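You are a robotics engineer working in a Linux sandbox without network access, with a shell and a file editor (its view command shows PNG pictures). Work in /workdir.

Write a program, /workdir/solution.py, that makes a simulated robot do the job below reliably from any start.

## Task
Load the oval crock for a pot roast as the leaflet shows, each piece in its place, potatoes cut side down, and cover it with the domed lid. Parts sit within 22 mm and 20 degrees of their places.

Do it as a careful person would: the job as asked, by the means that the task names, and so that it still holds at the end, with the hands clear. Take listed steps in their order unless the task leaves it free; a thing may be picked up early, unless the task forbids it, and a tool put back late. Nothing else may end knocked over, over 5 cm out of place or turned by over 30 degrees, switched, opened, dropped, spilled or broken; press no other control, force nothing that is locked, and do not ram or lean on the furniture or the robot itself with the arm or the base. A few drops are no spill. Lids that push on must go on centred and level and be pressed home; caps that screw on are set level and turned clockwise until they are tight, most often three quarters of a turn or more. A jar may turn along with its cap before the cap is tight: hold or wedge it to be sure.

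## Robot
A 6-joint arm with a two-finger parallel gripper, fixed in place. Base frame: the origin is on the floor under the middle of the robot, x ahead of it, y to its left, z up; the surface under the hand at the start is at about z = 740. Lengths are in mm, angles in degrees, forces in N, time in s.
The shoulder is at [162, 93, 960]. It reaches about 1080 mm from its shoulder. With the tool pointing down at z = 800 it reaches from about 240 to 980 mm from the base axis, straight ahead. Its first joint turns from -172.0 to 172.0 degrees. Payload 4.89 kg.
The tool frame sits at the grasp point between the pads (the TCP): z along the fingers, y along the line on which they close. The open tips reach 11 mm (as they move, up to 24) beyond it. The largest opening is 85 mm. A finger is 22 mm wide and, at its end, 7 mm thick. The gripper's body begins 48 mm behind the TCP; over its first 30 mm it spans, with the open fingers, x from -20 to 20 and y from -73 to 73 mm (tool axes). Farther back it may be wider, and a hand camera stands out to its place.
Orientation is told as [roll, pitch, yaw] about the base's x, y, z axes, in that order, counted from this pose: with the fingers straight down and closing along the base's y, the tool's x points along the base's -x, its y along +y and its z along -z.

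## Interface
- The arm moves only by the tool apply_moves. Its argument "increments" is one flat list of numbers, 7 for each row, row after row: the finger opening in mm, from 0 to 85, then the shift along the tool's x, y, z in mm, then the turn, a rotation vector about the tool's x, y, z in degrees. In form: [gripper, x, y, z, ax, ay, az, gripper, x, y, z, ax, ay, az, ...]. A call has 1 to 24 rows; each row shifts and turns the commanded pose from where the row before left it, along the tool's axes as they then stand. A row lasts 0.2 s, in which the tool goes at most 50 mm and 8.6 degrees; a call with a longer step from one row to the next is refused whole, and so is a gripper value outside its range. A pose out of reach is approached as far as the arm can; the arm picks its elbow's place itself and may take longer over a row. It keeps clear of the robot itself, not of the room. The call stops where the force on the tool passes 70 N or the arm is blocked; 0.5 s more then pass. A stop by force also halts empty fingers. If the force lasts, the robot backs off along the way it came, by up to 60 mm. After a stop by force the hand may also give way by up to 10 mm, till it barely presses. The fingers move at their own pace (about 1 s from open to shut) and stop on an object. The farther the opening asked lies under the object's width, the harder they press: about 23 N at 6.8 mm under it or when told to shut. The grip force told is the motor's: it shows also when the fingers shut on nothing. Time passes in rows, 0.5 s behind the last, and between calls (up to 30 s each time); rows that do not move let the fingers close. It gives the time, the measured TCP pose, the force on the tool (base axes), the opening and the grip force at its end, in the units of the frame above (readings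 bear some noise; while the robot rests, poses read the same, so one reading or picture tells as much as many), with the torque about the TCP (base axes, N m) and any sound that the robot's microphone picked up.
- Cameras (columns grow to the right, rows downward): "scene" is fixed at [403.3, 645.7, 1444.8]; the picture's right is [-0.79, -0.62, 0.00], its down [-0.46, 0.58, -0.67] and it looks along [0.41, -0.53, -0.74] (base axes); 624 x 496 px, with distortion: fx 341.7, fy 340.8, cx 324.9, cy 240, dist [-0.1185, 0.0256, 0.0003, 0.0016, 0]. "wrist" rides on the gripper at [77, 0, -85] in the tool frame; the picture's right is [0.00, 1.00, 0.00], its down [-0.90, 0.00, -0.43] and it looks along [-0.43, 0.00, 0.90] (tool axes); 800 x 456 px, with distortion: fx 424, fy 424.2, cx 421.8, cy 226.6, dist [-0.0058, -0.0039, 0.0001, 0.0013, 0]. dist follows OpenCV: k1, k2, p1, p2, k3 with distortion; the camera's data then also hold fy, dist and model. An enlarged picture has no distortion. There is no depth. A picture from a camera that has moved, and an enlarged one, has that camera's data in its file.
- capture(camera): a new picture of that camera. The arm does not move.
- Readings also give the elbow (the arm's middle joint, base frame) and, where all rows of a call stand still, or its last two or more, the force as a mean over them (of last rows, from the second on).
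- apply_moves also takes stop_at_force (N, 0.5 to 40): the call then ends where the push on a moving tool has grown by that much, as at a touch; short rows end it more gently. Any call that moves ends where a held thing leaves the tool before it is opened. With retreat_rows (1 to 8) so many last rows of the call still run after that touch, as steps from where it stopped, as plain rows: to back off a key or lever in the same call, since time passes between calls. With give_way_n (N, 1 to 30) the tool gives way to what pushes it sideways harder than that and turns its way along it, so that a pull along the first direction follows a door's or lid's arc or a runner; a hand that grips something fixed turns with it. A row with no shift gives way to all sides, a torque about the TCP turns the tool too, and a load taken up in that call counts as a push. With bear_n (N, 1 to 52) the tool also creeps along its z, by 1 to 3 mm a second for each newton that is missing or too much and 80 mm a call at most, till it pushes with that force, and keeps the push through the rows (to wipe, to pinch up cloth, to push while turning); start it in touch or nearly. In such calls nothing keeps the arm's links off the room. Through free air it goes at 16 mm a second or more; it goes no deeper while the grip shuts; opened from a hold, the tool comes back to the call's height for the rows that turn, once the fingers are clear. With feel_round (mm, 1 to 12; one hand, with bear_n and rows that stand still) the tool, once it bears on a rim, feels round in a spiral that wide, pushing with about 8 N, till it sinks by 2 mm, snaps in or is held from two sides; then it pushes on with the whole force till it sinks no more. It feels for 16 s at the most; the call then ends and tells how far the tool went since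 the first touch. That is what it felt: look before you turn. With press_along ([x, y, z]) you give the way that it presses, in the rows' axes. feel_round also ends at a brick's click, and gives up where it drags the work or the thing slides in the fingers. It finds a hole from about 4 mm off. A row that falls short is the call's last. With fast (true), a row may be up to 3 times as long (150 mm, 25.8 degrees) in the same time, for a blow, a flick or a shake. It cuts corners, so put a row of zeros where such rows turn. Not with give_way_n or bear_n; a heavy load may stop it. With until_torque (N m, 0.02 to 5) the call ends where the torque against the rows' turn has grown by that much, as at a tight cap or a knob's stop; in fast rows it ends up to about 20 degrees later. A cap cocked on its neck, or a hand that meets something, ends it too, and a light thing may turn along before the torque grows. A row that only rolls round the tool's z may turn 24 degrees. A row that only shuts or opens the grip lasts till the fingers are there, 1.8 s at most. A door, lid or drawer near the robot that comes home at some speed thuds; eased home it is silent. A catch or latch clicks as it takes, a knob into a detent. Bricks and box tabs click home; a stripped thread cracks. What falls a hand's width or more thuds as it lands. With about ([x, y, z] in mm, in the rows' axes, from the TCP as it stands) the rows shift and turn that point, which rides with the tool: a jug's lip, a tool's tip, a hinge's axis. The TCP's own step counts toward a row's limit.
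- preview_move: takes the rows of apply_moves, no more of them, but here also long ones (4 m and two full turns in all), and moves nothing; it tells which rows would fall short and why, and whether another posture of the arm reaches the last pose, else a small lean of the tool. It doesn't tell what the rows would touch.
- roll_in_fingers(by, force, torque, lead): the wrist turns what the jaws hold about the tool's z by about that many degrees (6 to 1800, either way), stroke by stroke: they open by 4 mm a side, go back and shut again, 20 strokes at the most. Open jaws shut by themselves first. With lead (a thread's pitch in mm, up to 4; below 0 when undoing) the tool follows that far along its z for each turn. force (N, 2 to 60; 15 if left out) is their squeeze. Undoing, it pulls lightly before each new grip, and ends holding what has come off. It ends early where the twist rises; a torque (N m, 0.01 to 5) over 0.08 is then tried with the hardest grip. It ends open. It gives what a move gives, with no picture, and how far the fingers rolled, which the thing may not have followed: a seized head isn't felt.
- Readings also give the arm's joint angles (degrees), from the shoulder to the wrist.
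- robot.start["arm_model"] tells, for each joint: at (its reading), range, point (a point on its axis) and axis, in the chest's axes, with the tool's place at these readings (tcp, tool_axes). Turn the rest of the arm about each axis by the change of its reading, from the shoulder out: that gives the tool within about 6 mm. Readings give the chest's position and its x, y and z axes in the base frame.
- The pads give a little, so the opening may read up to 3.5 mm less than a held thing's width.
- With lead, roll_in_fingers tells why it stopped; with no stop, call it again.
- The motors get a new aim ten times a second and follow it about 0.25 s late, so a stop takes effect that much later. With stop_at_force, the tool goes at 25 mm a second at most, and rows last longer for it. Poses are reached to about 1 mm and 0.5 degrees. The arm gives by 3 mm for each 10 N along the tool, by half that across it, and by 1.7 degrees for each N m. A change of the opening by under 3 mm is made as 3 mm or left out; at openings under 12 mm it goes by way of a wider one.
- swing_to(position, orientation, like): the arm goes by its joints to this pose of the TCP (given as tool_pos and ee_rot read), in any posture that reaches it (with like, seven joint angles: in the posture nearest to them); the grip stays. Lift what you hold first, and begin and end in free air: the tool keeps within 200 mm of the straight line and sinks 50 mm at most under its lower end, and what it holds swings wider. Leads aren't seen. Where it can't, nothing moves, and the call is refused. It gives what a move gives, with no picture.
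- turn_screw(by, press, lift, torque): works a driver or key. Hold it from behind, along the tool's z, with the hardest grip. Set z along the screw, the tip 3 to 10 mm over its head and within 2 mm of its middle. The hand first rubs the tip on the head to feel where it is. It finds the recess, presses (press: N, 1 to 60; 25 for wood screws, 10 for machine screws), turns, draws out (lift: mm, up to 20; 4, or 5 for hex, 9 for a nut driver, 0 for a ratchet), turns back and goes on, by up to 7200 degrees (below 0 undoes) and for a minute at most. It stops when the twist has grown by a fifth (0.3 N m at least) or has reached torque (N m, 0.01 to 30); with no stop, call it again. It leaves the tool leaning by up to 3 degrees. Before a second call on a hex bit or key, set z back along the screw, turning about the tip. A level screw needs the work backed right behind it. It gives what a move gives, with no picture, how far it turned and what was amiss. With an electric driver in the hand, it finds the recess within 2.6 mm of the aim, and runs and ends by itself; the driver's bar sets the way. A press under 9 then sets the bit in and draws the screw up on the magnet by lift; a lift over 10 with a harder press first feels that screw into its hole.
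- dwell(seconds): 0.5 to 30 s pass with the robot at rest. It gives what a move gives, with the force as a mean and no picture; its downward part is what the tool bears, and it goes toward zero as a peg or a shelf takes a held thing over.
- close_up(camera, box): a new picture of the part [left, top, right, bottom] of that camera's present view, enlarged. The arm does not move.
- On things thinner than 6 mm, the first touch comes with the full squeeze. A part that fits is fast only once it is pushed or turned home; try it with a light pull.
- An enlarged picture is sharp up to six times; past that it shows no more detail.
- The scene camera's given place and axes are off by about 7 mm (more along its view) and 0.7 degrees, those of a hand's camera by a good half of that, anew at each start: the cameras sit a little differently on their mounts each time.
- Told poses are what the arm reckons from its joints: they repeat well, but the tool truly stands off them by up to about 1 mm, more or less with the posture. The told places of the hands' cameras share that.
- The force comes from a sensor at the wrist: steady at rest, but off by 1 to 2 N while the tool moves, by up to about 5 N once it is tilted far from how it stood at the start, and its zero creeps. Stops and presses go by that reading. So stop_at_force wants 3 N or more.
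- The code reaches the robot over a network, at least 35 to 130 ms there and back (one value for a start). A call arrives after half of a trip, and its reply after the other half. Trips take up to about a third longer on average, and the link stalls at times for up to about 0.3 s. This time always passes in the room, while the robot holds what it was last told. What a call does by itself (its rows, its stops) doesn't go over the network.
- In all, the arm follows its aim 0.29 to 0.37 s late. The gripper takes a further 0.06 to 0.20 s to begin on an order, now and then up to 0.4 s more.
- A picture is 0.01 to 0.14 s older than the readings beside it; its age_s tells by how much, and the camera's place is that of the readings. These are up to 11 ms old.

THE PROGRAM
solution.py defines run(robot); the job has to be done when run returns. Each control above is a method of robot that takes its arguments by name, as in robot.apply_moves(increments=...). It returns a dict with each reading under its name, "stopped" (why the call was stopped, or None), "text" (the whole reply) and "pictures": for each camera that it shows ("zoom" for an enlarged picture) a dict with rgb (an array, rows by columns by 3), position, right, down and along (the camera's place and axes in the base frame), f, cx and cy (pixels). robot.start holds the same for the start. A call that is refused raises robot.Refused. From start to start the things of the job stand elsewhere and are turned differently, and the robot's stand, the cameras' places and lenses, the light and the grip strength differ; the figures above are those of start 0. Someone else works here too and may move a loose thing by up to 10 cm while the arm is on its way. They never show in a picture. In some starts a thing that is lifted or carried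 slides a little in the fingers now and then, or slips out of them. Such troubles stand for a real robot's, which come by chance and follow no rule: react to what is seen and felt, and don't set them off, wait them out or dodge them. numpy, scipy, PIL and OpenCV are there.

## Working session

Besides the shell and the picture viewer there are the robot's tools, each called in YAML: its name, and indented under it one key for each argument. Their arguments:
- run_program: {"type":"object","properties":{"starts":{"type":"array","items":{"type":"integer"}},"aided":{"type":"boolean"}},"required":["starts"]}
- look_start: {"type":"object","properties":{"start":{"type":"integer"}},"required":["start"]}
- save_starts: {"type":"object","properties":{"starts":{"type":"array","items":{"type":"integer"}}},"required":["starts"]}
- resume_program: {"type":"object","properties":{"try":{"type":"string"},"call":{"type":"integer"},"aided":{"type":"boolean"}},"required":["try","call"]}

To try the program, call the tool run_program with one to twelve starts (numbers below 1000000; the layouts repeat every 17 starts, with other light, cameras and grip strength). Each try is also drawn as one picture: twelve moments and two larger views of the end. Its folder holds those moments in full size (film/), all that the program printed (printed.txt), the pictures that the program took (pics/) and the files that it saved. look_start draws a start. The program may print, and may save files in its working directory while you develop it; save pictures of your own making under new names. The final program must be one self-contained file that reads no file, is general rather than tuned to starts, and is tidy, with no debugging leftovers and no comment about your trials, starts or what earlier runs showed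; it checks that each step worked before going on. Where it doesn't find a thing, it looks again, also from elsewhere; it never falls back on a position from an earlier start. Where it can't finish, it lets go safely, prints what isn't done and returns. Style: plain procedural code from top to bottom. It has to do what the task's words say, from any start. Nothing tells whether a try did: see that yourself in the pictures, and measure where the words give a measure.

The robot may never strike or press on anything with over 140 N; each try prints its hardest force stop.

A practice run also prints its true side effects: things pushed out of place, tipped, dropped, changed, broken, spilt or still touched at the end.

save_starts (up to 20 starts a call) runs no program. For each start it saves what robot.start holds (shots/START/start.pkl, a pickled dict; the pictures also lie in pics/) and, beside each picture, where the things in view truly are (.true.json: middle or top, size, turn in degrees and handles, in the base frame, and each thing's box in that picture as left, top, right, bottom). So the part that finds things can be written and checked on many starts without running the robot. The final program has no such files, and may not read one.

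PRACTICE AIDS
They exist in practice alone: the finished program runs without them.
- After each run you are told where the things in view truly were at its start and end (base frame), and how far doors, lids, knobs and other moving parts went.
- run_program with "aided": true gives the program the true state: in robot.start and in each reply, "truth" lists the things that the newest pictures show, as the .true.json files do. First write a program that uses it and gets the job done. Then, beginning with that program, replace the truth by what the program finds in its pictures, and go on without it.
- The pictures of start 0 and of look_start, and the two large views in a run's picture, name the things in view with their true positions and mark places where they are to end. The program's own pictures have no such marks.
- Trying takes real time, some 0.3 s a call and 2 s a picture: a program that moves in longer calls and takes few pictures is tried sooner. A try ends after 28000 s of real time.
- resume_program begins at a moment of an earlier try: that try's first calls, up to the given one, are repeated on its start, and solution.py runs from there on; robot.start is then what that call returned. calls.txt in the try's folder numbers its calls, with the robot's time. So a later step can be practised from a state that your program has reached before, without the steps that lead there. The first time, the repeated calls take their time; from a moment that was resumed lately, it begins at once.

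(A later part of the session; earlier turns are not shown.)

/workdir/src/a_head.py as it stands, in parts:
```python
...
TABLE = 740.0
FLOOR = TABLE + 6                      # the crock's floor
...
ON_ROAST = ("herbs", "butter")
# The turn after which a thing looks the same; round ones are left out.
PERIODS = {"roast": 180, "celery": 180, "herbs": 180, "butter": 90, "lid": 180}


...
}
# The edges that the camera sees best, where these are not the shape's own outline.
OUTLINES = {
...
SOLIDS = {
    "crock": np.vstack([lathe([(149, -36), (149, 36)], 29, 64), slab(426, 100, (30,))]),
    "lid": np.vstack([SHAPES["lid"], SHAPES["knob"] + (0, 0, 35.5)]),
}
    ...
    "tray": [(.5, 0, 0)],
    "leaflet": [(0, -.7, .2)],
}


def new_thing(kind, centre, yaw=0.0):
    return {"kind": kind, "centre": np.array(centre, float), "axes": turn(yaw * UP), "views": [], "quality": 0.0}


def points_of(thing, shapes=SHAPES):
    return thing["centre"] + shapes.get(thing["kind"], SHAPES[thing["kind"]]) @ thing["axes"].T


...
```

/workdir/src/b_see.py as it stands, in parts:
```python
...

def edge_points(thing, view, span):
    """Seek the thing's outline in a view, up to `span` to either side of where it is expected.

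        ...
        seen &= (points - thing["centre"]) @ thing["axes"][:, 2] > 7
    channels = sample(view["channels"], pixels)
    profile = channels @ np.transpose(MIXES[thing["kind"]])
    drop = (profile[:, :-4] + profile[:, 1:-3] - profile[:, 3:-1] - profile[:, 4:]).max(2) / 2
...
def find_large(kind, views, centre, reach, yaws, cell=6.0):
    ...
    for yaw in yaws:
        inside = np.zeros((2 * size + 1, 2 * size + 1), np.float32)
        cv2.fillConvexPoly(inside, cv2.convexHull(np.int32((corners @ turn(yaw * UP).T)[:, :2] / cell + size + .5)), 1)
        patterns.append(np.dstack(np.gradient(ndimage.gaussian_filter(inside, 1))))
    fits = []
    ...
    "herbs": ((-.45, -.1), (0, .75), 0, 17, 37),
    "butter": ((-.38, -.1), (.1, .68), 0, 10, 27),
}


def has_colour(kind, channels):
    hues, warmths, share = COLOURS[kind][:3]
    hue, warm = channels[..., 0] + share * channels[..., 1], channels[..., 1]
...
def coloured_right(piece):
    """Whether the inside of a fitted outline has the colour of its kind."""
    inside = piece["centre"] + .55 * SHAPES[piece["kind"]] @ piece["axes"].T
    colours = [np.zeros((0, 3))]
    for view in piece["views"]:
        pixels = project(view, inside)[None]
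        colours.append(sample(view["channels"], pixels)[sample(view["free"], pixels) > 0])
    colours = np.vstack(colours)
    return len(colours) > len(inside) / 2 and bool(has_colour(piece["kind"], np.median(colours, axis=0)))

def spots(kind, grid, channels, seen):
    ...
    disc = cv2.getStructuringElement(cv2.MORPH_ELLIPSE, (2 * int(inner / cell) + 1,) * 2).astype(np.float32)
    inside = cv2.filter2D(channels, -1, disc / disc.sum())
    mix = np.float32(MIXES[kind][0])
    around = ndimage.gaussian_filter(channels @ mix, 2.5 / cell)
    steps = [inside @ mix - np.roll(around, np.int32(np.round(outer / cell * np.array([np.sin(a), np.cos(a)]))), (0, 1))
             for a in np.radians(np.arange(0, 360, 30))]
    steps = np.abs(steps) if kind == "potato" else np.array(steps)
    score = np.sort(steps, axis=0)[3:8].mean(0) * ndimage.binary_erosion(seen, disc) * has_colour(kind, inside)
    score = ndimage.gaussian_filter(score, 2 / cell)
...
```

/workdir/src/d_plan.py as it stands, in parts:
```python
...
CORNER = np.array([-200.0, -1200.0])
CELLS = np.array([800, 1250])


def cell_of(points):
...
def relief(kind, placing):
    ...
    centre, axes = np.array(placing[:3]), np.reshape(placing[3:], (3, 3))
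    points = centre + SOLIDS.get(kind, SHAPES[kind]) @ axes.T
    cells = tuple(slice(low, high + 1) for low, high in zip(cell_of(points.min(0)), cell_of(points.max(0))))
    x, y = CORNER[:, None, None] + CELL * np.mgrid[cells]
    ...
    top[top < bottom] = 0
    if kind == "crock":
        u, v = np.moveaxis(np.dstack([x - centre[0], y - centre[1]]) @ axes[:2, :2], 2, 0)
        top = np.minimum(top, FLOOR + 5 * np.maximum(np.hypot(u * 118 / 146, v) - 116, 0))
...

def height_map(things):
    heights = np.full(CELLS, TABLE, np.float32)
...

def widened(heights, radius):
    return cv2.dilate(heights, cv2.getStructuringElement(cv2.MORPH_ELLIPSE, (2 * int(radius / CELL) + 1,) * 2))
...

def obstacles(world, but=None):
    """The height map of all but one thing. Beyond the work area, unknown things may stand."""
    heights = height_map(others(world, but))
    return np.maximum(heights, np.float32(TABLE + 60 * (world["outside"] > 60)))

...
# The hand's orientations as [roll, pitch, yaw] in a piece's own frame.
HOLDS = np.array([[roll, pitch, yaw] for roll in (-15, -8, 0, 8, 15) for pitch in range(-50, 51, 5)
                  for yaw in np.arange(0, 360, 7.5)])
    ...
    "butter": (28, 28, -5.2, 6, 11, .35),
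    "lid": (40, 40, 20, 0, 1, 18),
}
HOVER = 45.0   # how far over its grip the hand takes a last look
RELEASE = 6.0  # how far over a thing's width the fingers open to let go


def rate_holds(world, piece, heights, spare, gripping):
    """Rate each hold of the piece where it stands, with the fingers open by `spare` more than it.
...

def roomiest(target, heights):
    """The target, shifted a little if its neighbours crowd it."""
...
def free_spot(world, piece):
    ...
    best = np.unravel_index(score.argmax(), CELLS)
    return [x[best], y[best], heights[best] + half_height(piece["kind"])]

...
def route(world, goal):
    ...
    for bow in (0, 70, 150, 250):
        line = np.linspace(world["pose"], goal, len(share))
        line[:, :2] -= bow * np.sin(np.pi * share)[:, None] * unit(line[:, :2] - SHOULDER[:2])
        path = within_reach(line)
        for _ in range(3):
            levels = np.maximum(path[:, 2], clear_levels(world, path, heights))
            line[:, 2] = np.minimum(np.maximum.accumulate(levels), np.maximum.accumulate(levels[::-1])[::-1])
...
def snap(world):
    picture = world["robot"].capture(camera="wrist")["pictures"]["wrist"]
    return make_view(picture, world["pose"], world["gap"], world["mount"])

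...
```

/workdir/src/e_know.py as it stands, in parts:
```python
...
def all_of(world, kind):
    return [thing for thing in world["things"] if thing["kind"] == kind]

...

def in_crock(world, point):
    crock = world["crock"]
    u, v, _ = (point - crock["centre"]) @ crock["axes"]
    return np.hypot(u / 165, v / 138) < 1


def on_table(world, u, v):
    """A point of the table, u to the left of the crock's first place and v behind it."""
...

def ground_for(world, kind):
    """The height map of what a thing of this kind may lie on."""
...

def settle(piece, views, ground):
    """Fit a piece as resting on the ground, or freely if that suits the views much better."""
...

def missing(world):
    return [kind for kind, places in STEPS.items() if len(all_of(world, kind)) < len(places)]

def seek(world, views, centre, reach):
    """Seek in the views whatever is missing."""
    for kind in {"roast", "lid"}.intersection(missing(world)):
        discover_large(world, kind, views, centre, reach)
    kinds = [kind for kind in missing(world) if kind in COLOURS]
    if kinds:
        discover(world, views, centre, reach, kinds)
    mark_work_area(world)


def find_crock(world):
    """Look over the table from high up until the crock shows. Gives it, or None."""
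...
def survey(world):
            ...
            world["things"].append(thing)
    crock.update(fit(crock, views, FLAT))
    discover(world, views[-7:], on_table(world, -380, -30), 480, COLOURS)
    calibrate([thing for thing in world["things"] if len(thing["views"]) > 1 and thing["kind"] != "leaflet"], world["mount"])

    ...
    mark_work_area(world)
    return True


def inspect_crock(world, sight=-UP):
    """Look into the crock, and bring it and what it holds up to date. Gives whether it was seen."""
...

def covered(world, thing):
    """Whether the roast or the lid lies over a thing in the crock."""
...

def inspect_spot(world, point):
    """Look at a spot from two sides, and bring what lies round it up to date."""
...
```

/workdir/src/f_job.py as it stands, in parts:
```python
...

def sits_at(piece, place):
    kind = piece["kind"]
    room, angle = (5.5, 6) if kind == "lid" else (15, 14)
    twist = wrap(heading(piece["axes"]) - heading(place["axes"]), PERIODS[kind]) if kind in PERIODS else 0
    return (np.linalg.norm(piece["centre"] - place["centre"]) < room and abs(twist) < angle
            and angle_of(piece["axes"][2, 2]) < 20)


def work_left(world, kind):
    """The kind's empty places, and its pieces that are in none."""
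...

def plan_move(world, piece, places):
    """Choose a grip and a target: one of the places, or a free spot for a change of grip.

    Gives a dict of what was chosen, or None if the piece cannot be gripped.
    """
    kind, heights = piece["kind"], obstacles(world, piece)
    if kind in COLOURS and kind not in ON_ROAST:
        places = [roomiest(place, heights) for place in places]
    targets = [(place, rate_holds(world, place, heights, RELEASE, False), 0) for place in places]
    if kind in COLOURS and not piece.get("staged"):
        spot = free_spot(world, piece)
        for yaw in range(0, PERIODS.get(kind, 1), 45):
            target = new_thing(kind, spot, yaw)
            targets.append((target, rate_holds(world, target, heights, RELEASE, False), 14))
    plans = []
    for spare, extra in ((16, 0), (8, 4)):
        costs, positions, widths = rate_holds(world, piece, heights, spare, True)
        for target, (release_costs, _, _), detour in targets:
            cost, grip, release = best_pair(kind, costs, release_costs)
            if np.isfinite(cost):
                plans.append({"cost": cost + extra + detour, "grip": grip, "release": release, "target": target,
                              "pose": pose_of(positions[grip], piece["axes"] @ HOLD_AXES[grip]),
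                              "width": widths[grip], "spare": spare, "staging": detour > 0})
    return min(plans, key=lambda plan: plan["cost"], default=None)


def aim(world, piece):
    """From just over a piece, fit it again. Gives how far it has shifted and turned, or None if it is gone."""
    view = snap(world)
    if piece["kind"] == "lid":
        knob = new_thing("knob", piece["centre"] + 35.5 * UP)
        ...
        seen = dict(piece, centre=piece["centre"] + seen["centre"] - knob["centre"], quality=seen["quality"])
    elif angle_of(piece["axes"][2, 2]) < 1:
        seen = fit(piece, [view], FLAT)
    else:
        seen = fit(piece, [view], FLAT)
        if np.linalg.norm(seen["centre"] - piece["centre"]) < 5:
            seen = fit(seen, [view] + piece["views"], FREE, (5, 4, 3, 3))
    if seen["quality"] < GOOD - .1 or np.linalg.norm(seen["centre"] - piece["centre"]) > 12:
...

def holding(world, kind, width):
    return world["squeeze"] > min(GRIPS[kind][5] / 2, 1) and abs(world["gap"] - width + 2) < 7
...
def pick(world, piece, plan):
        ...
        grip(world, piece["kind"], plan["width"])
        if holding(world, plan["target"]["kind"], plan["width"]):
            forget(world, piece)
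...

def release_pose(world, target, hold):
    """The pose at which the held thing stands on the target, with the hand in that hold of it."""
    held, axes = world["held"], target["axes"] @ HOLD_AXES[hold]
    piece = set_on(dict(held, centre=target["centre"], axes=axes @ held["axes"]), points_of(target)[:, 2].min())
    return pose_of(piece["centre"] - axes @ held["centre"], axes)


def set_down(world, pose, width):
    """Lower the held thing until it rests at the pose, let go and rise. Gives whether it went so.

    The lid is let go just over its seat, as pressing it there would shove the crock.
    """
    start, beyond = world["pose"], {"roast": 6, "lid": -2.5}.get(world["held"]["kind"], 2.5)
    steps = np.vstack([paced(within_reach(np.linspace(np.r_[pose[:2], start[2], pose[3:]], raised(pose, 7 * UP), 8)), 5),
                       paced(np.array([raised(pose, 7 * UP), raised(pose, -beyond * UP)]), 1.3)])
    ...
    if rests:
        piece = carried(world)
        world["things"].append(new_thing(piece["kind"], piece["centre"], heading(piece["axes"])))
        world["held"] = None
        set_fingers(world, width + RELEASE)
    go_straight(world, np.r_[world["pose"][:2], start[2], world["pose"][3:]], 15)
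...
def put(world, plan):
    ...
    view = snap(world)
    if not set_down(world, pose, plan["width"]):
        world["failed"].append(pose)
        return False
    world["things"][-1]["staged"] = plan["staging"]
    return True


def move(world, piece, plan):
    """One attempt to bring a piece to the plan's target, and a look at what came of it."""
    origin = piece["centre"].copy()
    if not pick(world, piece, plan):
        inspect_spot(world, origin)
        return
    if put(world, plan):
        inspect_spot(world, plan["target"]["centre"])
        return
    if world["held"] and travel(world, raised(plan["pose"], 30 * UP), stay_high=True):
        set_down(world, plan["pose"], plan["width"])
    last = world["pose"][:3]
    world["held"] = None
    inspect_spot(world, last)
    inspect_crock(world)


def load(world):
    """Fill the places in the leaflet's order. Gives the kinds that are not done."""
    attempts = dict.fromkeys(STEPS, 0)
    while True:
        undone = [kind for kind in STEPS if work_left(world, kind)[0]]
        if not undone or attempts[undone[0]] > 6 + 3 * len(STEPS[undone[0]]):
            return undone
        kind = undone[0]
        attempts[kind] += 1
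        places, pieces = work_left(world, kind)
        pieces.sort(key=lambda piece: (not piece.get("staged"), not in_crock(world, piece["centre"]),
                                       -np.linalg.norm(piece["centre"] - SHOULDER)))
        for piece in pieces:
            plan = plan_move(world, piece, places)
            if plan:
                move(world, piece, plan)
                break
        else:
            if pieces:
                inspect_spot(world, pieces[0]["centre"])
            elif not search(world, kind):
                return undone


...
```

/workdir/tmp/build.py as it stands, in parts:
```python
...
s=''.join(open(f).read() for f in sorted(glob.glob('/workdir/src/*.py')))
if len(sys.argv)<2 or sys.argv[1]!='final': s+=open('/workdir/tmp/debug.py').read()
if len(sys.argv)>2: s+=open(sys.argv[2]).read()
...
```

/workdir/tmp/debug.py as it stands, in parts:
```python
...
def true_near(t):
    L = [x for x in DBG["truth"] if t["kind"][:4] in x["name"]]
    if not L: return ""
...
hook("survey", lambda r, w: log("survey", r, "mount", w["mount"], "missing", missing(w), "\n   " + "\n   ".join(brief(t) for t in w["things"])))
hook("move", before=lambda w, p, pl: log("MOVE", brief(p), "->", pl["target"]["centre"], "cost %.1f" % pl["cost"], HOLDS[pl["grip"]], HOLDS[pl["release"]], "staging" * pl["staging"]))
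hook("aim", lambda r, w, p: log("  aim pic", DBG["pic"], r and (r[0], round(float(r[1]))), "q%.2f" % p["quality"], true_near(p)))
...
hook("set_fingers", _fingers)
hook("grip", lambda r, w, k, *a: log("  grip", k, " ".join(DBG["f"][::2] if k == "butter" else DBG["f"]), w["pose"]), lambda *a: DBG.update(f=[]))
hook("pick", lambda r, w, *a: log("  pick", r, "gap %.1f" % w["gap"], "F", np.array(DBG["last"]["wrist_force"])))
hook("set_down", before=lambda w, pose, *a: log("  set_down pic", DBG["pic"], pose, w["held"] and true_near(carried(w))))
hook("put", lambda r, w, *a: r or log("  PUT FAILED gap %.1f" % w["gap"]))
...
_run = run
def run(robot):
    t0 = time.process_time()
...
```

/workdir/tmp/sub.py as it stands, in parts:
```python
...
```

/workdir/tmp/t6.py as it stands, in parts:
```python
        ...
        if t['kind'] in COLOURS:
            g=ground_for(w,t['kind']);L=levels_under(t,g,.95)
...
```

```bash
cd /workdir; cp -r src src_v1; cat > tmp/e1.py <<'EOF'
from sub import sub
sub('src/a_head.py',
('''# The turn after which a thing looks the same; round ones are left out.
PERIODS = {"roast": 180, "celery": 180, "herbs": 180, "butter": 90, "lid": 180}
''','''# How a piece may come to lie after a fall: its kind, and how far it has rolled about its own x.
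TUMBLES = {"upturned potato": ("potato", 180), "upturned celery": ("celery", 180),
           "rolled carrot": ("carrot", 90), "upended butter": ("butter", 90)}
# The turn after which a thing looks the same; round ones are left out.
PERIODS = {"roast": 180, "celery": 180, "herbs": 180, "butter": 90, "lid": 180,
           "upturned celery": 180, "rolled carrot": 180, "upended butter": 180}
'''),
('''# The edges that the camera sees best''','''SHAPES.update({name: SHAPES[kind] @ turn([roll, 0, 0]).T for name, (kind, roll) in TUMBLES.items()})
# The edges that the camera sees best'''),
('''    "crock": np.vstack([lathe([(149, -36), (149, 36)], 29, 64), slab(426, 100, (30,))]),
''','''    "crock": lathe([(124, -36), (149, 24), (149, 35)], 29, 64),
    "handles": slab(428, 94, (22, 32), 15),
'''),
('''    "leaflet": [(0, -.7, .2)],
}
''','''    "leaflet": [(0, -.7, .2)],
    "upturned potato": [(-1.5, -1, .3), (.6, 0, 0)],
    "upturned celery": [(-.6, 0, 0)],
    "rolled carrot": [(.3, .4, 0)],
    "upended butter": [(-1.2, 0, 0)],
}
'''),
('''    return thing["centre"] + shapes.get(thing["kind"], SHAPES[thing["kind"]]) @ thing["axes"].T
''','''    return thing["centre"] + (shapes if thing["kind"] in shapes else SHAPES)[thing["kind"]] @ thing["axes"].T


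def family(kind):
    return TUMBLES.get(kind, (kind,))[0]


def lean_of(thing):
    return angle_of(thing["axes"][2, 2])


def inside(crock, point):
    """Whether the point lies within the crock's flaring wall, or over it."""
    u, v, z = (point - crock["centre"]) @ crock["axes"]
    radius = 133 + .36 * z
    return np.hypot(u / (radius + 29), v / radius) < 1
'''))
sub('src/b_see.py',
('''def edge_points(thing, view, span):''','''def hidden(crock, points, eye):
    """Which of a piece's points the crock's wall or handles hide from the eye."""
    level = crock["centre"][2] + 30
    crossings = points + (eye - points) * (level - points[:, 2:]) / (eye[2] - points[:, 2:])
    u, v, _ = np.abs((crossings - crock["centre"]) @ crock["axes"]).T
    if inside(crock, points.mean(0)):
        return (points[:, 2] < level) & (np.hypot(u / 166, v / 138) > 1)
    return (points[:, 2] < level) & ((np.hypot(u / 181, v / 152) < 1) | (np.abs(np.maximum(u - 208, v - 40)) < 9))


def edge_points(thing, view, span):'''),
('''    channels = sample(view["channels"], pixels)
    profile''','''    if thing["kind"] in COLOURS and view.get("crock"):
        seen &= ~hidden(view["crock"], points, eye)
    channels = sample(view["channels"], pixels)
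    profile'''),
('''    "butter": ((-.38, -.1), (.1, .68), 0, 10, 27),
''','''    "butter": ((-.38, -.1), (.1, .68), 0, 10, 27),
    "upturned potato": ((-.2, 0), (-.1, .5), 0, 13, 28),
    "upturned celery": ((-.8, -.25), (0, .75), 0, 17, 36),
    "rolled carrot": ((.52, 1.5), (.55, 2), .9, 9, 25),
    "upended butter": ((-.38, -.1), (.1, .68), 0, 6, 24),
'''),
('''    inside = piece["centre"] + .55''','''    core = piece["centre"] + .55'''),
('project(view, inside)[None]','project(view, core)[None]'),
('len(colours) > len(inside) / 2','len(colours) > len(core) / 2'),
('''    inside = cv2.filter2D(channels''','''    within = cv2.filter2D(channels'''),
('steps = [inside @ mix','steps = [within @ mix'),
('has_colour(kind, inside)','has_colour(kind, within)'),
('''        inside = np.zeros((2 * size''','''        filled = np.zeros((2 * size'''),
('cv2.fillConvexPoly(inside,','cv2.fillConvexPoly(filled,'),
('gaussian_filter(inside, 1)','gaussian_filter(filled, 1)'),
)
sub('src/c_arm.py',
('''    points = centre + SOLIDS.get(kind, SHAPES[kind]) @ axes.T
''','''    points = points_of({"kind": kind, "centre": centre, "axes": axes}, SOLIDS)
''') if False else ('import','import') ) if False else None
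sub('src/d_plan.py',
('''    points = centre + SOLIDS.get(kind, SHAPES[kind]) @ axes.T
''','''    points = points_of({"kind": kind, "centre": centre, "axes": axes}, SOLIDS)
'''),
(('def height_map(things):','def widened'),'''def sheared(points, slant):
    """Points as they line up along a slant, given as the sideways run for each mm of height."""
    return points - (points[..., 2:] - TABLE) * slant


def height_map(things, slant=PLUMB):
    heights = np.full(CELLS, TABLE, np.float32)
    for thing in things:
        placing = (*sheared(thing["centre"], slant), *(thing["axes"] - np.outer(slant, thing["axes"][2])).ravel())
        for part in [thing["kind"]] + ["handles"] * (thing["kind"] == "crock"):
            cells, top = relief(part, placing)
            heights[cells] = np.maximum(heights[cells], top)
    return heights


'''),
('''CELLS = np.array([800, 1250])
''','''CELLS = np.array([800, 1250])
PLUMB = np.zeros(3)
'''),
('def obstacles(world, but=None):','def obstacles(world, but=None, slant=PLUMB):'),
('heights = height_map(others(world, but))\n    return np.maximum','heights = height_map(others(world, but), slant)\n    return np.maximum'),
('for pitch in range(-50, 51, 5)','for pitch in range(-75, 76, 5)'),
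('''    "lid": (40, 40, 20, 0, 1, 18),
''','''    "lid": (40, 40, 20, 0, 1, 18),
    "upturned potato": (41, 41, -4.5, 5, 56, 8),
    "upturned celery": (26, 51, -6.5, 6, 51, 3),
    "rolled carrot": (0, 31, -11, 5, 26, 8),
    "upended butter": (0, 28, -10, 8, 26, .35),
'''),
(('def rate_holds(','def roomiest'),'''def rate_holds(world, piece, heights, spare, gripping, slant=PLUMB):
    """Rate each hold of the piece where it stands, with the fingers open by `spare` more than it.

    The hand comes down along the slant, for which the heights are mapped.
    Gives the costs (infinite where a hold cannot be), the TCP's places and the widths gripped.
    """
    across, along, level, slack = GRIPS[piece["kind"]][:4]
    widths = np.where(np.abs(wrap(HOLDS[:, 2], 180)) < 45, across, along)
    allowed = widths > 0
    if piece["kind"] in PERIODS and piece["kind"] != "lid":
        allowed &= np.abs(wrap(HOLDS[:, 2], 90)) < (1 if gripping else 8)
    x, y, z = HOLD_AXES.transpose(2, 0, 1)
    tips = tip_reach(widths - 2)
    local = -(tips - 8)[:, None] * z
    local[:, 2] = level - tips * z[:, 2] + 11 * np.abs(x[:, 2]) + (widths / 2 + 7) * np.abs(y[:, 2])
    positions, axes = piece["centre"] + local @ piece["axes"].T, piece["axes"] @ HOLD_AXES
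    allowed &= reachable(positions, axes, 2) & reachable(positions + approach_to(piece, slant), axes)
    allowed &= np.abs(axes[..., 1] @ slant) < .12

    needs = np.full((4, len(HOLDS)), 99.0)
    maps = [widened(heights, radius) for radius in (0, 2, 4, 8)]
    for width in set(widths[allowed]):
        group = allowed & (widths == width)
        hand = np.vstack([BODY, *finger_parts(min(width + spare, 85)), *finger_parts(width - 2)[:2]])
        points = (positions[group, None] + hand @ axes[group].transpose(0, 2, 1)).astype(np.float32)
        cells = cell_of(sheared(points, slant) if slant.any() else points)
        needs[:, group] = [(wide[cells[..., 0], cells[..., 1]] - points[..., 2]).max(1) for wide in maps]
    lifts = np.clip(needs[1] + 1, 0, gripping * slack / (1 + np.linalg.norm(slant)))
    costs = (.04 * np.abs(HOLDS[:, 1]) + (.6 if gripping else .1) * np.abs(HOLDS[:, 0]) + .7 * lifts
             + np.array([8, 8, 4, 2]) @ np.clip((needs - lifts) / 4, 0, 1) + .003 * np.abs(posture(positions, axes)[4]))
    for pose in world["failed"]:
        near = np.linalg.norm(positions - pose[:3], axis=1) < 20
        costs += 8 * near * (angle_of(np.abs(axes[..., 1] @ tool_axes(pose[3:])[:, 1])) < 20)
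    costs[needs[0] - lifts > 2] = np.inf
    return costs, positions + lifts[:, None] * (UP + slant), widths


def best_pair(kind, grips, releases):
    """The cheapest pair of holds that sets the piece down upright and turned right: (cost, grip, release)."""
    count = 4000 if kind in TUMBLES else 2000
    first, second = (np.argsort(costs)[:min(np.isfinite(costs).sum(), count)] for costs in (grips, releases))
    if not len(first) or not len(second):
        return np.inf, None, None
    roll, limit = TUMBLES.get(kind, (kind, 0))[1], GRIPS[kind][4]
    cosine = np.float32(turn([roll, 0, 0])[:, 2] @ HOLD_AXES[first]) @ np.float32(HOLD_AXES[second, 2].T)
    lean = angle_of(np.abs(cosine) if roll == 90 else cosine) * min(17 / limit, 1)
    costs = grips[first, None] + releases[second] + np.where(lean > min(limit, 17), np.inf, .1 * lean + .01 * lean ** 2)
    if kind in PERIODS and kind not in TUMBLES:
        twist = np.abs(wrap(HOLDS[first, 2, None] - HOLDS[second, 2], PERIODS[kind]))
        costs += np.where(twist > (1 if kind in ("lid", "roast") else 8), np.inf, .6 * twist)
    i, j = np.unravel_index(costs.argmin(), costs.shape)
    return costs[i, j], first[i], second[j]


'''),
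('''def rate_holds(''','''def approach_to(piece, slant):
    """From a grip to where the hand takes its last look: just over the piece, or clear of the crock."""
    return 75 * (UP + slant) if slant.any() else 45 * unit(piece["axes"][:, 2] + UP)


def slants_to(world, piece):
    """The slants along which the hand may come: straight down, and in under the crock's rim or handle."""
    crock = world["crock"]
    overhung = (height_at(widened(height_map([crock]), 8), points_of(piece)) > piece["centre"][2] + 30).any()
    if piece["kind"] not in COLOURS or inside(crock, piece["centre"]) or not overhung:
        return [PLUMB]
    outward = unit((piece["centre"] - crock["centre"]) * (1, 1, 0))
    return [PLUMB] + [run * turn(angle * UP) @ outward for run in (.55, 1.1) for angle in range(-60, 61, 15)]


def rate_holds('''),
('''HOVER = 45.0   # how far over its grip the hand takes a last look
''',''),
('''    return [x[best], y[best], heights[best] + half_height(piece["kind"])]''','''    return np.array([x[best], y[best], heights[best] + half_height(family(piece["kind"]))])'''),
('''        line = np.linspace(world["pose"], goal, len(share))
''','''        line = np.linspace(world["pose"], goal, len(share))
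        if np.abs(line[:, 4]).max() > 52:  # a steep hand stands upright to turn round
            line[:, 3:] = np.transpose([np.interp(share, (0, 1 / 3, 2 / 3, 1), (a, i * a, i * b, b))
                                        for a, b, i in zip(line[0, 3:], goal[3:], (0, 0, 1))])
'''),
('''    return make_view(picture, world["pose"], world["gap"], world["mount"])''','''    return dict(make_view(picture, world["pose"], world["gap"], world["mount"]), crock=world.get("crock"))'''),
)
sub('src/e_know.py',
('if thing["kind"] == kind]','if family(thing["kind"]) == kind]'),
(('def in_crock(','def on_table'),'''def in_crock(world, point):
    return inside(world["crock"], point)


'''),
(('def ground_for(','LEANS ='),'''def ground_for(world, piece):
    """The height map of what a piece may lie on."""
    bases = ["board", "tray", "onion" if piece["kind"] == "roast" else "roast"]
    bases += ["crock"] * bool(in_crock(world, piece["centre"]) or piece["centre"][2] > SEAT)
    return height_map([thing for thing in world["things"] if thing["kind"] in bases])


'''),
(('def settle(','def missing'),'''def settle(world, thing, views):
    """Fit a thing as resting on the ground, or freely if that suits the views much better."""
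    kind, ground = thing["kind"], ground_for(world, thing)
    for spans in ((12, 9, 6, 4), (5, 4, 3, 3)):
        level = levels_under(thing, ground, .3).max()
        if kind == "lid":
            level = SEAT if in_crock(world, thing["centre"]) else TABLE
        thing = fit(set_on(new_thing(kind, thing["centre"], heading(thing["axes"])), level), views, FLAT, spans)
    if kind not in COLOURS:
        return thing
    if kind not in TUMBLES and np.ptp(levels_under(thing, ground, 1.3)) > 3:
        pairs = [(way, fit(way, views, FLAT, (9, 6, 4, 3, 3))) for way in ways_to_rest(thing, ground)]
        _, thing = max(pairs, key=lambda pair: pair[1]["quality"] - .005 * np.linalg.norm(pair[0]["centre"] - pair[1]["centre"]))
    if thing["quality"] < .9:
        free = fit(thing, views, FREE, (12, 9, 7, 5, 4, 3, 3) if len(views) > 1 else (8, 6, 4, 3, 3))
        free["quality"] -= .1
        thing = max(thing, free, key=lambda piece: piece["quality"])
    thing["quality"] *= coloured_right(thing)
    return thing


def discover(world, views, centre, reach, kinds, least):
    """Add the small pieces of these kinds that the views show round the centre, on the table or higher up."""
    high = widened(height_map([world["crock"]] + all_of(world, "roast")), 10) > SEAT
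    found = []
    for level in (TABLE + 20, TABLE + 85):
        grid = grid_round(centre, reach, 2.0, level)
        tops = [top_view(some, grid) for some in ([views] if len(views) > 3 else np.reshape(views, (-1, 1)))]
        for kind in kinds:
            taken = [thing["centre"] for thing in all_of(world, family(kind))]
            for spot in np.vstack([spots(kind, grid, *top) for top in tops]):
                if (level < SEAT or height_at(high, spot)) and all(np.linalg.norm(spot - other) > 12 for other in taken):
                    taken.append(spot)
                    yaws = range(0, PERIODS.get(kind, 1), 45 if PERIODS.get(kind) == 180 else 30)
                    tries = [fit(new_thing(kind, spot - 6 * UP, yaw), views, FLAT) for yaw in yaws]
                    found.append(settle(world, max(tries, key=lambda piece: piece["quality"]), views))
    for piece in sorted(found, key=lambda piece: -piece["quality"] + .03 * (piece["kind"] in TUMBLES)):
        gaps = [np.linalg.norm(piece["centre"] - known["centre"]) for known in world["things"] if known["kind"] in COLOURS]
        if piece["quality"] > least and min(gaps, default=99) > 20 and family(piece["kind"]) in missing(world):
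            world["things"].append(piece)


def discover_large(world, kind, views, centre, reach):
    """Add the roast or the lid, if the views show it round the centre."""
    levels = (TABLE + 10, FLOOR + 16) if kind == "roast" else (TABLE, SEAT)
    found = [find_large(kind, views, np.r_[centre[:2], level + half_height(kind)], reach, range(0, 180, 10), 4.0)
             for level in levels]
    best = max((settle(world, thing, views) for thing in found), key=lambda thing: thing["quality"])
    if best["quality"] > GOOD:
        world["things"].append(best)


def confirm(world, thing, views):
    """Fit a known thing anew, or forget it if it is not there. Gives whether it is."""
    seen = settle(world, thing, views)
    there = seen["quality"] > (GOOD if np.linalg.norm(seen["centre"] - thing["centre"]) > 5 else GOOD - .2)
    if there:
        thing.update(seen)
    else:
        forget(world, thing)
    return there


'''),
(('def seek(','def find_crock'),'''def seek(world, views, centre, reach):
    """Seek in the views whatever is missing, however it may lie."""
    for kind in {"roast", "lid"}.intersection(missing(world)):
        discover_large(world, kind, views, centre, reach)
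    kinds = [kind for kind in COLOURS if family(kind) in missing(world)]
    if kinds:
        discover(world, views, centre, reach, kinds, GOOD)
    mark_work_area(world)


'''),
('480, COLOURS)','480, upright, .72)'),
('''    crock.update(fit(crock, views, FLAT))
''','''    crock.update(fit(crock, views, FLAT))
    upright = [kind for kind in COLOURS if kind not in TUMBLES]
'''),
(('def inspect_crock(','def covered'),'''def as_expected(world, thing, views):
    seen = settle(world, thing, views)
    return seen["quality"] > GOOD and np.linalg.norm(seen["centre"] - thing["centre"]) < 8 and lean_of(seen) < 10


def inspect_crock(world):
    """Look into the crock, from more sides if anything is amiss, and bring it and what it holds up to date."""
    crock = world["crock"]
    for distance in (400, 520):
        views = [look_at(world, np.r_[crock["centre"][:2], FLOOR + 20], distance, across=crock["axes"][:, 0])]
        seen = fit(crock, views, FLAT)
        if seen["quality"] < .75:
            again = find_large("crock", views, crock["centre"], 160, heading(crock["axes"]) + np.arange(-40, 41, 8))
            seen = max(seen, again, key=lambda thing: thing["quality"])
        if seen["quality"] > GOOD:
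            break
    else:
        seen = dict(crock)
    contents = [thing for thing in world["things"] if family(thing["kind"]) in STEPS and in_crock(world, thing["centre"])]
    change = seen["axes"] @ crock["axes"].T
    for thing in contents:
        thing.update(centre=seen["centre"] + change @ (thing["centre"] - crock["centre"]), axes=change @ thing["axes"])
    crock.update(seen)
    shown = sorted((thing for thing in contents if not covered(world, thing)), key=lambda thing: thing["kind"] != "roast")
    if missing(world) or not all(as_expected(world, thing, views) for thing in shown):
        views += [look_at(world, np.r_[crock["centre"][:2], FLOOR + 20], 400, .36 * turn(angle * UP) @ world["away"] - UP,
                          crock["axes"][:, 0]) for angle in (-60, 60)]
    for thing in shown:
        confirm(world, thing, views)
    seek(world, views, crock["centre"], 240)


'''),
(('def inspect_spot(',None),'''def inward_at(world, point):
    return unit((world["crock"]["centre"] - point) * (1, 1, 0))


def inspect_spot(world, point):
    """Look at a spot from above and from two sides, and bring what lies round it up to date."""
    point = np.r_[point[:2], TABLE + 15]
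    if in_crock(world, point):
        inspect_crock(world)
        return
    sights = [-UP] + [.6 * turn(angle * UP) @ inward_at(world, point) - UP for angle in (-50, 50)]
    views = [look_at(world, point, 400, sight) for sight in sights]
    for thing in all_of(world, "tray") + all_of(world, "board"):
        if np.linalg.norm(thing["centre"] - point) < 150 and fit(thing, views, FLAT)["quality"] < GOOD:
            again = find_large(thing["kind"], views, thing["centre"], 130, heading(thing["axes"]) + np.arange(-40, 41, 5))
            thing.update(again if again["quality"] > GOOD else {})
    for thing in list(world["things"]):
        near = np.linalg.norm(thing["centre"] - point) < 130
        if near and family(thing["kind"]) in STEPS and not in_crock(world, thing["centre"]):
            confirm(world, thing, views)
    seek(world, views, point, 260)


def search(world, kind):
    """Look for a missing thing in the crock, all over the table and under the crock's rim. Gives whether it turned up."""
    count = len(all_of(world, kind))
    inspect_crock(world)
    looks = [(on_table(world, u, v), -UP, turn(twist * UP) @ world["away"]) for u, v, twist in FOOD_LOOKS + MORE_LOOKS]
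    if kind in COLOURS:
        foot = [on_table(world, -175 * np.cos(a), -145 * np.sin(a)) for a in np.radians(np.arange(-60, 241, 60))]
        looks += [(point, .8 * inward_at(world, point) - UP, None) for point in foot]
    for point, sight, across in looks if kind in COLOURS else looks[::-1]:
        if len(all_of(world, kind)) > count:
            break
        seek(world, [look_at(world, point, 400 if kind in COLOURS else 520, sight, across)], point, 330)
        if len(all_of(world, kind)) > count:
            found = all_of(world, kind)[-1]
            forget(world, found)
            inspect_spot(world, found["centre"])
    return len(all_of(world, kind)) > count
'''),
)
sub('src/f_job.py',
(('def sits_at','def work_left'),'''def sits_at(piece, place):
    kind = place["kind"]
    room, angle = (5.5, 6) if kind == "lid" else (15, 14)
    twist = wrap(heading(piece["axes"]) - heading(place["axes"]), PERIODS[kind]) if kind in PERIODS else 0
    return (piece["kind"] == kind and np.linalg.norm(piece["centre"] - place["centre"]) < room
            and abs(twist) < angle and lean_of(piece) < 15)


'''),
(('def plan_move','def aim'),'''def plan_move(world, piece, places):
    """Choose a grip and a target: one of the places, or a free spot for a change of grip or for turning it upright.

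    Gives a dict of what was chosen, or None if the piece cannot be gripped.
    """
    kind, heights = piece["kind"], obstacles(world, piece)
    if kind in COLOURS and kind not in ON_ROAST:
        places = [] if kind in TUMBLES else [roomiest(place, heights) for place in places]
    targets = [(place, rate_holds(world, place, heights, RELEASE, False)[0], False) for place in places]
    if kind in COLOURS and not piece.get("staged"):
        spot = free_spot(world, piece) + 20 * UP * (kind in TUMBLES)
        for yaw in range(0, PERIODS.get(family(kind), 1), 45):
            target = new_thing(family(kind), spot, yaw)
            targets.append((target, 14 + rate_holds(world, target, heights, RELEASE, False)[0], True))
    plans = []
    for slant in slants_to(world, piece):
        heights = obstacles(world, piece, slant)
        for spare, extra in ((16, 0), (8, 4)):
            costs, positions, widths = rate_holds(world, piece, heights, spare, True, slant)
            for target, release_costs, staging in targets:
                cost, grip, release = best_pair(kind, costs + extra + 3 * np.linalg.norm(slant), release_costs)
                if np.isfinite(cost):
                    plans.append({"cost": cost, "grip": grip, "release": release, "target": target, "staging": staging,
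                                  "pose": pose_of(positions[grip], piece["axes"] @ HOLD_AXES[grip]),
                                  "approach": approach_to(piece, slant), "width": widths[grip], "spare": spare})
    return min(plans, key=lambda plan: plan["cost"], default=None)


'''),
('''    elif angle_of(piece["axes"][2, 2]) < 1:
        seen = fit(piece, [view], FLAT)
    else:
        seen = fit(piece, [view], FLAT)
        if np.linalg.norm(seen["centre"] - piece["centre"]) < 5:
''','''    elif support(piece, view)[0] < 20:
        return np.zeros(3), 0
    else:
        seen = fit(piece, [view], FLAT)
        if lean_of(piece) > 1 and np.linalg.norm(seen["centre"] - piece["centre"]) < 5:
'''),
(('def holding','def release_pose'),'''def holding(world, width):
    """Whether the thing is still in the hand. Butter is held too lightly for the squeeze to tell."""
    held = world["held"]
    return bool(held) and (family(held["kind"]) == "butter" or world["squeeze"] > .7) and abs(world["gap"] - width + 2) < 7


def grip(world, kind, width):
    """Close on a piece step by step, until the squeeze just holds it. Gives whether the fingers met it.

    Butter needs finer steps than the fingers can make at once, so they open a little in between.
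    """
    fine, least = family(kind) == "butter", GRIPS[kind][5]
    for under in np.arange(-.4, 7) if fine else (2.5, 5.7, 8.9):
        if fine and under > 0:
            set_fingers(world, width + 4)
        set_fingers(world, width - under)
        if world["squeeze"] > least:
            break
    return world["squeeze"] > min(least, 1) and abs(world["gap"] - width + 2) < 7


def pick(world, piece, plan):
    """Grip the piece as planned and lift it. Gives whether it is in the hand."""
    pose, approach = plan["pose"], plan["approach"]
    world["opening"] = min(plan["width"] + plan["spare"], 85.0)
    if not travel(world, within_reach(raised(pose, approach)[None])[0]):
        world["failed"].append(pose)
        return False
    change = aim(world, piece)
    if change is None:
        return False
    pose, back = pose + np.r_[change[0], 0, 0, change[1]], unit(approach)
    go_straight(world, raised(pose, .7 * approach), 15)
    steps = np.vstack([paced(np.array([world["pose"], raised(pose, 5 * back)]), 5), raised(pose, 2.5 * back), pose])
    if follow(world, steps, stop_at_force=5) and (world["pose"] - pose)[:3] @ back < 4:
        go_straight(world, raised(world["pose"], 1.5 * back), 5)
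    if (world["pose"] - pose)[:3] @ back < 5.5:
        if grip(world, piece["kind"], plan["width"]):
            forget(world, piece)
            take_in_hand(world, piece)
            plan["pose"] = world["pose"]
            if not go_straight(world, raised(world["pose"], approach - 15 * back), 8) and holding(world, plan["width"]):
                return True
            world["held"] = None
        set_fingers(world, plan["width"] + plan["spare"])
    world["failed"].append(pose)
    go_straight(world, raised(world["pose"], approach), 15)
    return False


'''),
(('def release_pose','def set_down'),'''def release_pose(world, target, hold):
    """The pose at which the held thing stands on the target, with the hand in that hold of it.

    A piece that is being turned upright goes as low as the steep hand can, and tips over from there.
    """
    held, axes = world["held"], target["axes"] @ HOLD_AXES[hold]
    piece = set_on(dict(held, centre=target["centre"], axes=axes @ held["axes"]), points_of(target)[:, 2].min())
    pose = pose_of(piece["centre"] - axes @ held["centre"], axes)
    if held["kind"] in TUMBLES:
        pose[2] = clear_levels(world, pose[None], widened(obstacles(world), 2))[0] - 13
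    return pose


'''),
('''        piece = carried(world)
        world["things"].append(new_thing(piece["kind"], piece["centre"], heading(piece["axes"])))
''','''        piece = carried(world)
        if piece["kind"] not in TUMBLES:
            world["things"].append(new_thing(piece["kind"], piece["centre"], heading(piece["axes"])))
'''),
('holding(world, plan["target"]["kind"], plan["width"])','holding(world, plan["width"])'),
('''    view = snap(world)
    if not set_down''','''    if not set_down'''),
('''    world["things"][-1]["staged"] = plan["staging"]
    return True''','''    return True'''),
(('def move(','def run('),'''def move(world, piece, plan):
    """One attempt to bring a piece to the plan's target, and a look at what came of it."""
    origin = piece["centre"].copy()
    if not pick(world, piece, plan):
        inspect_spot(world, origin)
        return
    if put(world, plan):
        if plan["staging"] and piece["kind"] not in TUMBLES:
            world["things"][-1]["staged"] = True
        inspect_spot(world, plan["target"]["centre"])
        return
    if world["held"] and travel(world, raised(plan["pose"], 30 * UP), stay_high=True):
        set_down(world, plan["pose"], plan["width"])
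    last = world["pose"][:3]
    world["held"] = None
    inspect_spot(world, last)
    if missing(world) and not in_crock(world, last * (1, 1, 0) + (TABLE + 15) * UP):
        inspect_crock(world)


def next_move(world, kind):
    """The piece to move next and its plan, or None. What lies astray in the crock comes first, from the top down."""
    places, pieces = work_left(world, kind)
    strays = [piece for other in STEPS if other in COLOURS for piece in work_left(world, other)[1]
              if in_crock(world, piece["centre"])]
    strays.sort(key=lambda piece: -piece["centre"][2])
    pieces.sort(key=lambda piece: (not piece.get("staged"), points_of(piece)[:, 2].max() < TABLE + 35,
                                   -np.linalg.norm(piece["centre"] - SHOULDER)))
    for piece in strays + [piece for piece in pieces if not any(piece is stray for stray in strays)]:
        plan = plan_move(world, piece, places if family(piece["kind"]) == kind else [])
        if plan:
            return piece, plan
    return None


def load(world):
    """Fill the places in the leaflet's order. Gives the kinds that are not done."""
    attempts = dict.fromkeys(STEPS, 0)
    while True:
        undone = [kind for kind in STEPS if work_left(world, kind)[0]]
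        if not undone or attempts[undone[0]] > 8 + 3 * len(STEPS[undone[0]]):
            return undone
        kind = undone[0]
        attempts[kind] += 1
        chosen, pieces = next_move(world, kind), work_left(world, kind)[1]
        if chosen:
            move(world, *chosen)
        elif pieces:
            forget(world, pieces[0])
            inspect_spot(world, pieces[0]["centre"])
        elif not search(world, kind):
            return undone


'''),
)
sub('tmp/debug.py',
('t["kind"][:4] in x["name"]','family(t["kind"])[:4] in x["name"]'),
('"staging" * pl["staging"])','"staging" * pl["staging"], "slant %s" % pl["approach"] if pl["approach"][2] > 50 else "")'),
('log("  set_down pic", DBG["pic"], pose, w["held"] and true_near(carried(w))))','log("  set_down", pose))'),
('if k == "butter" else','if "butter" in k else'),
)
EOF
cd tmp && python3 e1.py && cd .. && sed -i 's/^    w={.things.:\[\],.failed.:\[\],.held.:None,.mount.:mount}/    w={"things":[],"failed":[],"held":None,"mount":mount}/' tmp/t7.py && python3 tmp/t7.py 0 1 3 7 11 16
```

```text
0 [] 24 cro 0.4/0/0/0.89 roa 1.2/0/0/0.87 lid 0.9/1/0/0.98 pot 1.0/1/0/0.95 car 1.1/0/0/0.98 oni 2.1/0/0/0.93 22s
1 [] 24 cro 1.1/0/0/0.81 roa 1.1/0/0/0.83 lid 0.4/1/0/0.96 oni 1.1/0/1/0.99 pot 0.6/1/4/0.96 car 1.0/0/2/0.91 26s
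3 [] 24 cro 2.2/0/0/0.82 roa 2.4/0/0/0.86 lid 1.7/1/0/0.98 pot 1.3/1/3/0.99 car 1.3/0/0/0.96 oni 0.8/0/0/0.94 29s
7 [] 24 cro 1.3/0/0/0.86 roa 1.6/0/0/0.88 lid 1.8/1/0/0.99 pot 1.9/1/0/0.97 car 1.6/0/0/0.99 oni 2.1/0/0/0.98 24s
   butter [ 549.5 -176.1  752.8] off 8 t27 q1.00
   celery [533.5 -79.4 753.4] off 3 t12 q0.96
   herbs [ 955.  -117.8  756.5] off 3 t18 q0.88
11 [] 24 cro 0.9/0/0/0.87 roa 0.9/0/0/0.85 lid 2.2/1/0/0.97 pot 1.2/1/2/0.89 car 1.5/0/2/0.93 oni 1.6/0/0/0.94 25s
   celery [ 447.7 -191.   753.5] off 6 t27 q0.98
16 [] 24 cro 2.2/0/0/0.80 roa 1.6/0/0/0.87 lid 2.5/1/0/0.97 car 1.7/0/0/0.96 oni 1.7/0/0/0.95 pot 2.7/1/0/0.96 24s
```

```bash
cd /workdir; sed -i "s/g=ground_for(w,t\['kind'\])/g=ground_for(w,t)/" tmp/t6.py; python3 tmp/t6.py 7 16 & cat > tmp/t18.py <<'EOF'
exec(open('/workdir/tmp/lib.py').read())
sh=pickle.load(open('/workdir/runs/023_start7/shots.pkl','rb'))[-1]
w={'things':[dict(t,views=[]) for t in sh['things']],'failed':[],'held':None};w['crock']=all_of(w,'crock')[0];mark_work_area(w)
p=max(all_of(w,'celery'),key=lambda t:t['centre'][0]);print(p['centre'],heading(p['axes']))
for t in w['things']:
    if np.linalg.norm(t['centre']-p['centre'])<350: print(t['kind'],t['centre'],heading(t['axes']))
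for nm,h in (('real',obstacles(w,p)),('empty',height_map([]))):
    c,pos,wd=rate_holds(w,p,h,8,True)
    for i in np.argsort(c)[:5]: print(nm,HOLDS[i],c[i],pos[i])
EOF
python3 tmp/t18.py; wait
```

```text
[1116.2  -66.1  748. ] 68.29439160284731
board [ 804.6 -104.5  744.9] -179.96631026221232
celery [1116.2  -66.1  748. ] 68.29439160284731
butter [ 799.9 -141.1  756.9] 7.499035417556778
potato [949.5 216.1 757.5] -10.15223296829726
real [-15. -75.   0.] inf [1107.   -78.3  765.4]
real [-15.  -75.    7.5] inf [1108.6  -79.4  765.4]
real [-15. -75.  15.] inf [1110.4  -80.3  765.4]
real [-15.  -75.   22.5] inf [1112.3  -80.9  765.4]
real [-15. -75.  30.] inf [1114.3  -81.3  765.4]
empty [-15. -75.   0.] inf [1107.   -78.3  765.4]
empty [-15.  -75.    7.5] inf [1108.6  -79.4  765.4]
empty [-15. -75.  15.] inf [1110.4  -80.3  765.4]
empty [-15.  -75.   22.5] inf [1112.3  -80.9  765.4]
empty [-15. -75.  30.] inf [1114.3  -81.3  765.4]
7 on* 23(8,-35>0,-35) onion:NONE[ 726. -154.  758.] on* 14(0,0>0,0) onion:NONE[770. 106. 748.] on* 14(0,0>0,0) onion:NONE[ 724. -150.  758.] roast:NONE[618.9 270.5 779. ] po 0(0,0>0,0) po 3(0,-10>0,-10) po* 14(0,0>0,0) po 20(0,-5>15,-5) po* 14(0,0>0,0) potato:NONE[ 670.  -188.   761.5] po* 14(0,0>0,0) potato:NONE[670.  -56.  761.5] po* 14(0,0>0,0) potato:NONE[670.  -16.  761.5] ca 12(0,-15>-15,-15) ca 14(0,-10>15,-10) ca* 14(0,0>0,0) ca 14(0,-15>-15,-15) ca* 14(0,0>0,0) ca 16(0,-15>15,-15) celery:NONE[1115.4  -65.2  748. ] ce* 14(0,0>0,0) celery:NONE[808. -48. 758.] he 0(0,0>0,0) bu 0(0,0>0,0) bu 0(0,0>0,0) li 3(0,-30>0,-30) 22s
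16 on* 14(0,0>0,0) onion:NONE[ 656. -420.  758.] on* 14(0,0>0,0) onion:NONE[ 646. -468.  758.] on* 14(0,0>0,0) onion:NONE[ 704. -384.  758.] roast:NONE[745.7  51.5 779. ] po 0(0,0>0,0) po 1(0,-5>0,-5) po* 14(0,0>0,0) po 20(0,-10>-15,-10) po* 14(0,0>0,0) potato:NONE[ 474.  -322.   761.5] po* 14(0,0>0,0) potato:NONE[ 506.  -240.   761.5] po* 14(0,0>0,0) potato:NONE[ 438.  -300.   761.5] ca 11(0,15>8,15) ca 12(0,-20>-8,-20) ca 13(0,-10>15,-10) ca* 14(0,0>0,0) ca 20(0,-15>-15,-15) ce* 14(0,0>0,0) celery:NONE[ 600.  -516.   758.1] ce* 16(0,5>0,5) celery:NONE[ 498. -242.  758.] he 0(0,0>0,0) bu 0(0,0>0,0) bu 0(0,0>0,0) li 4(0,-50>0,-50) 24s
```

```bash
cd /workdir; python3 - <<'EOF'
import sys;sys.path.insert(0,'tmp')
from sub import sub
sub('src/d_plan.py',('''    if kind == "crock":
        u, v''','''    if kind in ("crock", "handles"):
        u, v'''))
EOF
cat >> tmp/t18.py <<'EOF'
for yaw in (90,270):
  for pitch in (-60,-55,-50,-45,45,50,55,60):
    i=np.where((HOLDS==(0,pitch,yaw)).all(1))[0][0];ax=p['axes']@HOLD_AXES[i]
    o,u,sw,b,r=posture(pos[i],ax)
    if np.hypot(o,u)<850: print(yaw,pitch,pos[i],'stretch %.0f bend %.0f roll %.0f'%(np.hypot(o,u),b,r),'body low %.1f'%(pos[i]+BODY@ax.T)[:,2].min(),'fing %.1f'%(pos[i]+np.vstack(finger_parts(59))@ax.T)[:,2].min())
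EOF
python3 tmp/t18.py | tail -9
```

```text
empty [-15. -75.  30.] inf [1114.3  -81.3  765.4]
90 45 [1107.7  -62.7  770.1] stretch 812 bend 99 roll -171 body low 782.8 fing 748.9
90 50 [1107.   -62.4  769.4] stretch 807 bend 100 roll -171 body low 773.3 fing 748.8
90 55 [1106.4  -62.2  768.5] stretch 805 bend 101 roll -172 body low 763.6 fing 748.7
90 60 [1105.8  -62.   767.5] stretch 805 bend 102 roll -173 body low 753.8 fing 748.5
270 -60 [1105.8  -62.   767.5] stretch 805 bend 102 roll 7 body low 726.2 fing 748.5
270 -55 [1106.4  -62.2  768.5] stretch 805 bend 101 roll 8 body low 737.1 fing 748.7
270 -50 [1107.   -62.4  769.4] stretch 807 bend 100 roll 9 body low 748.1 fing 748.8
270 -45 [1107.7  -62.7  770.1] stretch 812 bend 99 roll 9 body low 759.1 fing 748.9
```

```bash
cd /workdir; cat > tmp/x.py <<'EOF'
def run(robot):
    world = {"robot": robot, "opening": 85.0, "held": None, "mount": np.zeros(6), "things": [], "failed": [], "outside": np.zeros(CELLS, np.float32)}
    note(world, robot.start)
    print([j["range"] for j in robot.start["arm_model"]["joints"]] if "joints" in robot.start["arm_model"] else str(robot.start["arm_model"])[:600])
    goal = unwrapped([1000, -300, 900, 0, -50, -10]); travel(world, goal)
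    for x in range(1035, 1075, 3):
        g = unwrapped([x, -300, 880, 0, -50, -10]); o, u, *_ = posture(g[:3], tool_axes(g[3:]))
        if np.hypot(o, u) > 800 and np.hypot(o, u) < 826:
            stop = follow(world, paced(np.array([world["pose"], g]), 10)); r = robot.dwell(seconds=.5)
            print("%.1f" % np.hypot(o, u), world["pose"] - g, np.array(r["joint_angles"] if "joint_angles" in r else r["joint angles"])[:5], stop)
EOF
python3 tmp/build.py dev tmp/x.py
```

```text
1456 lines
```

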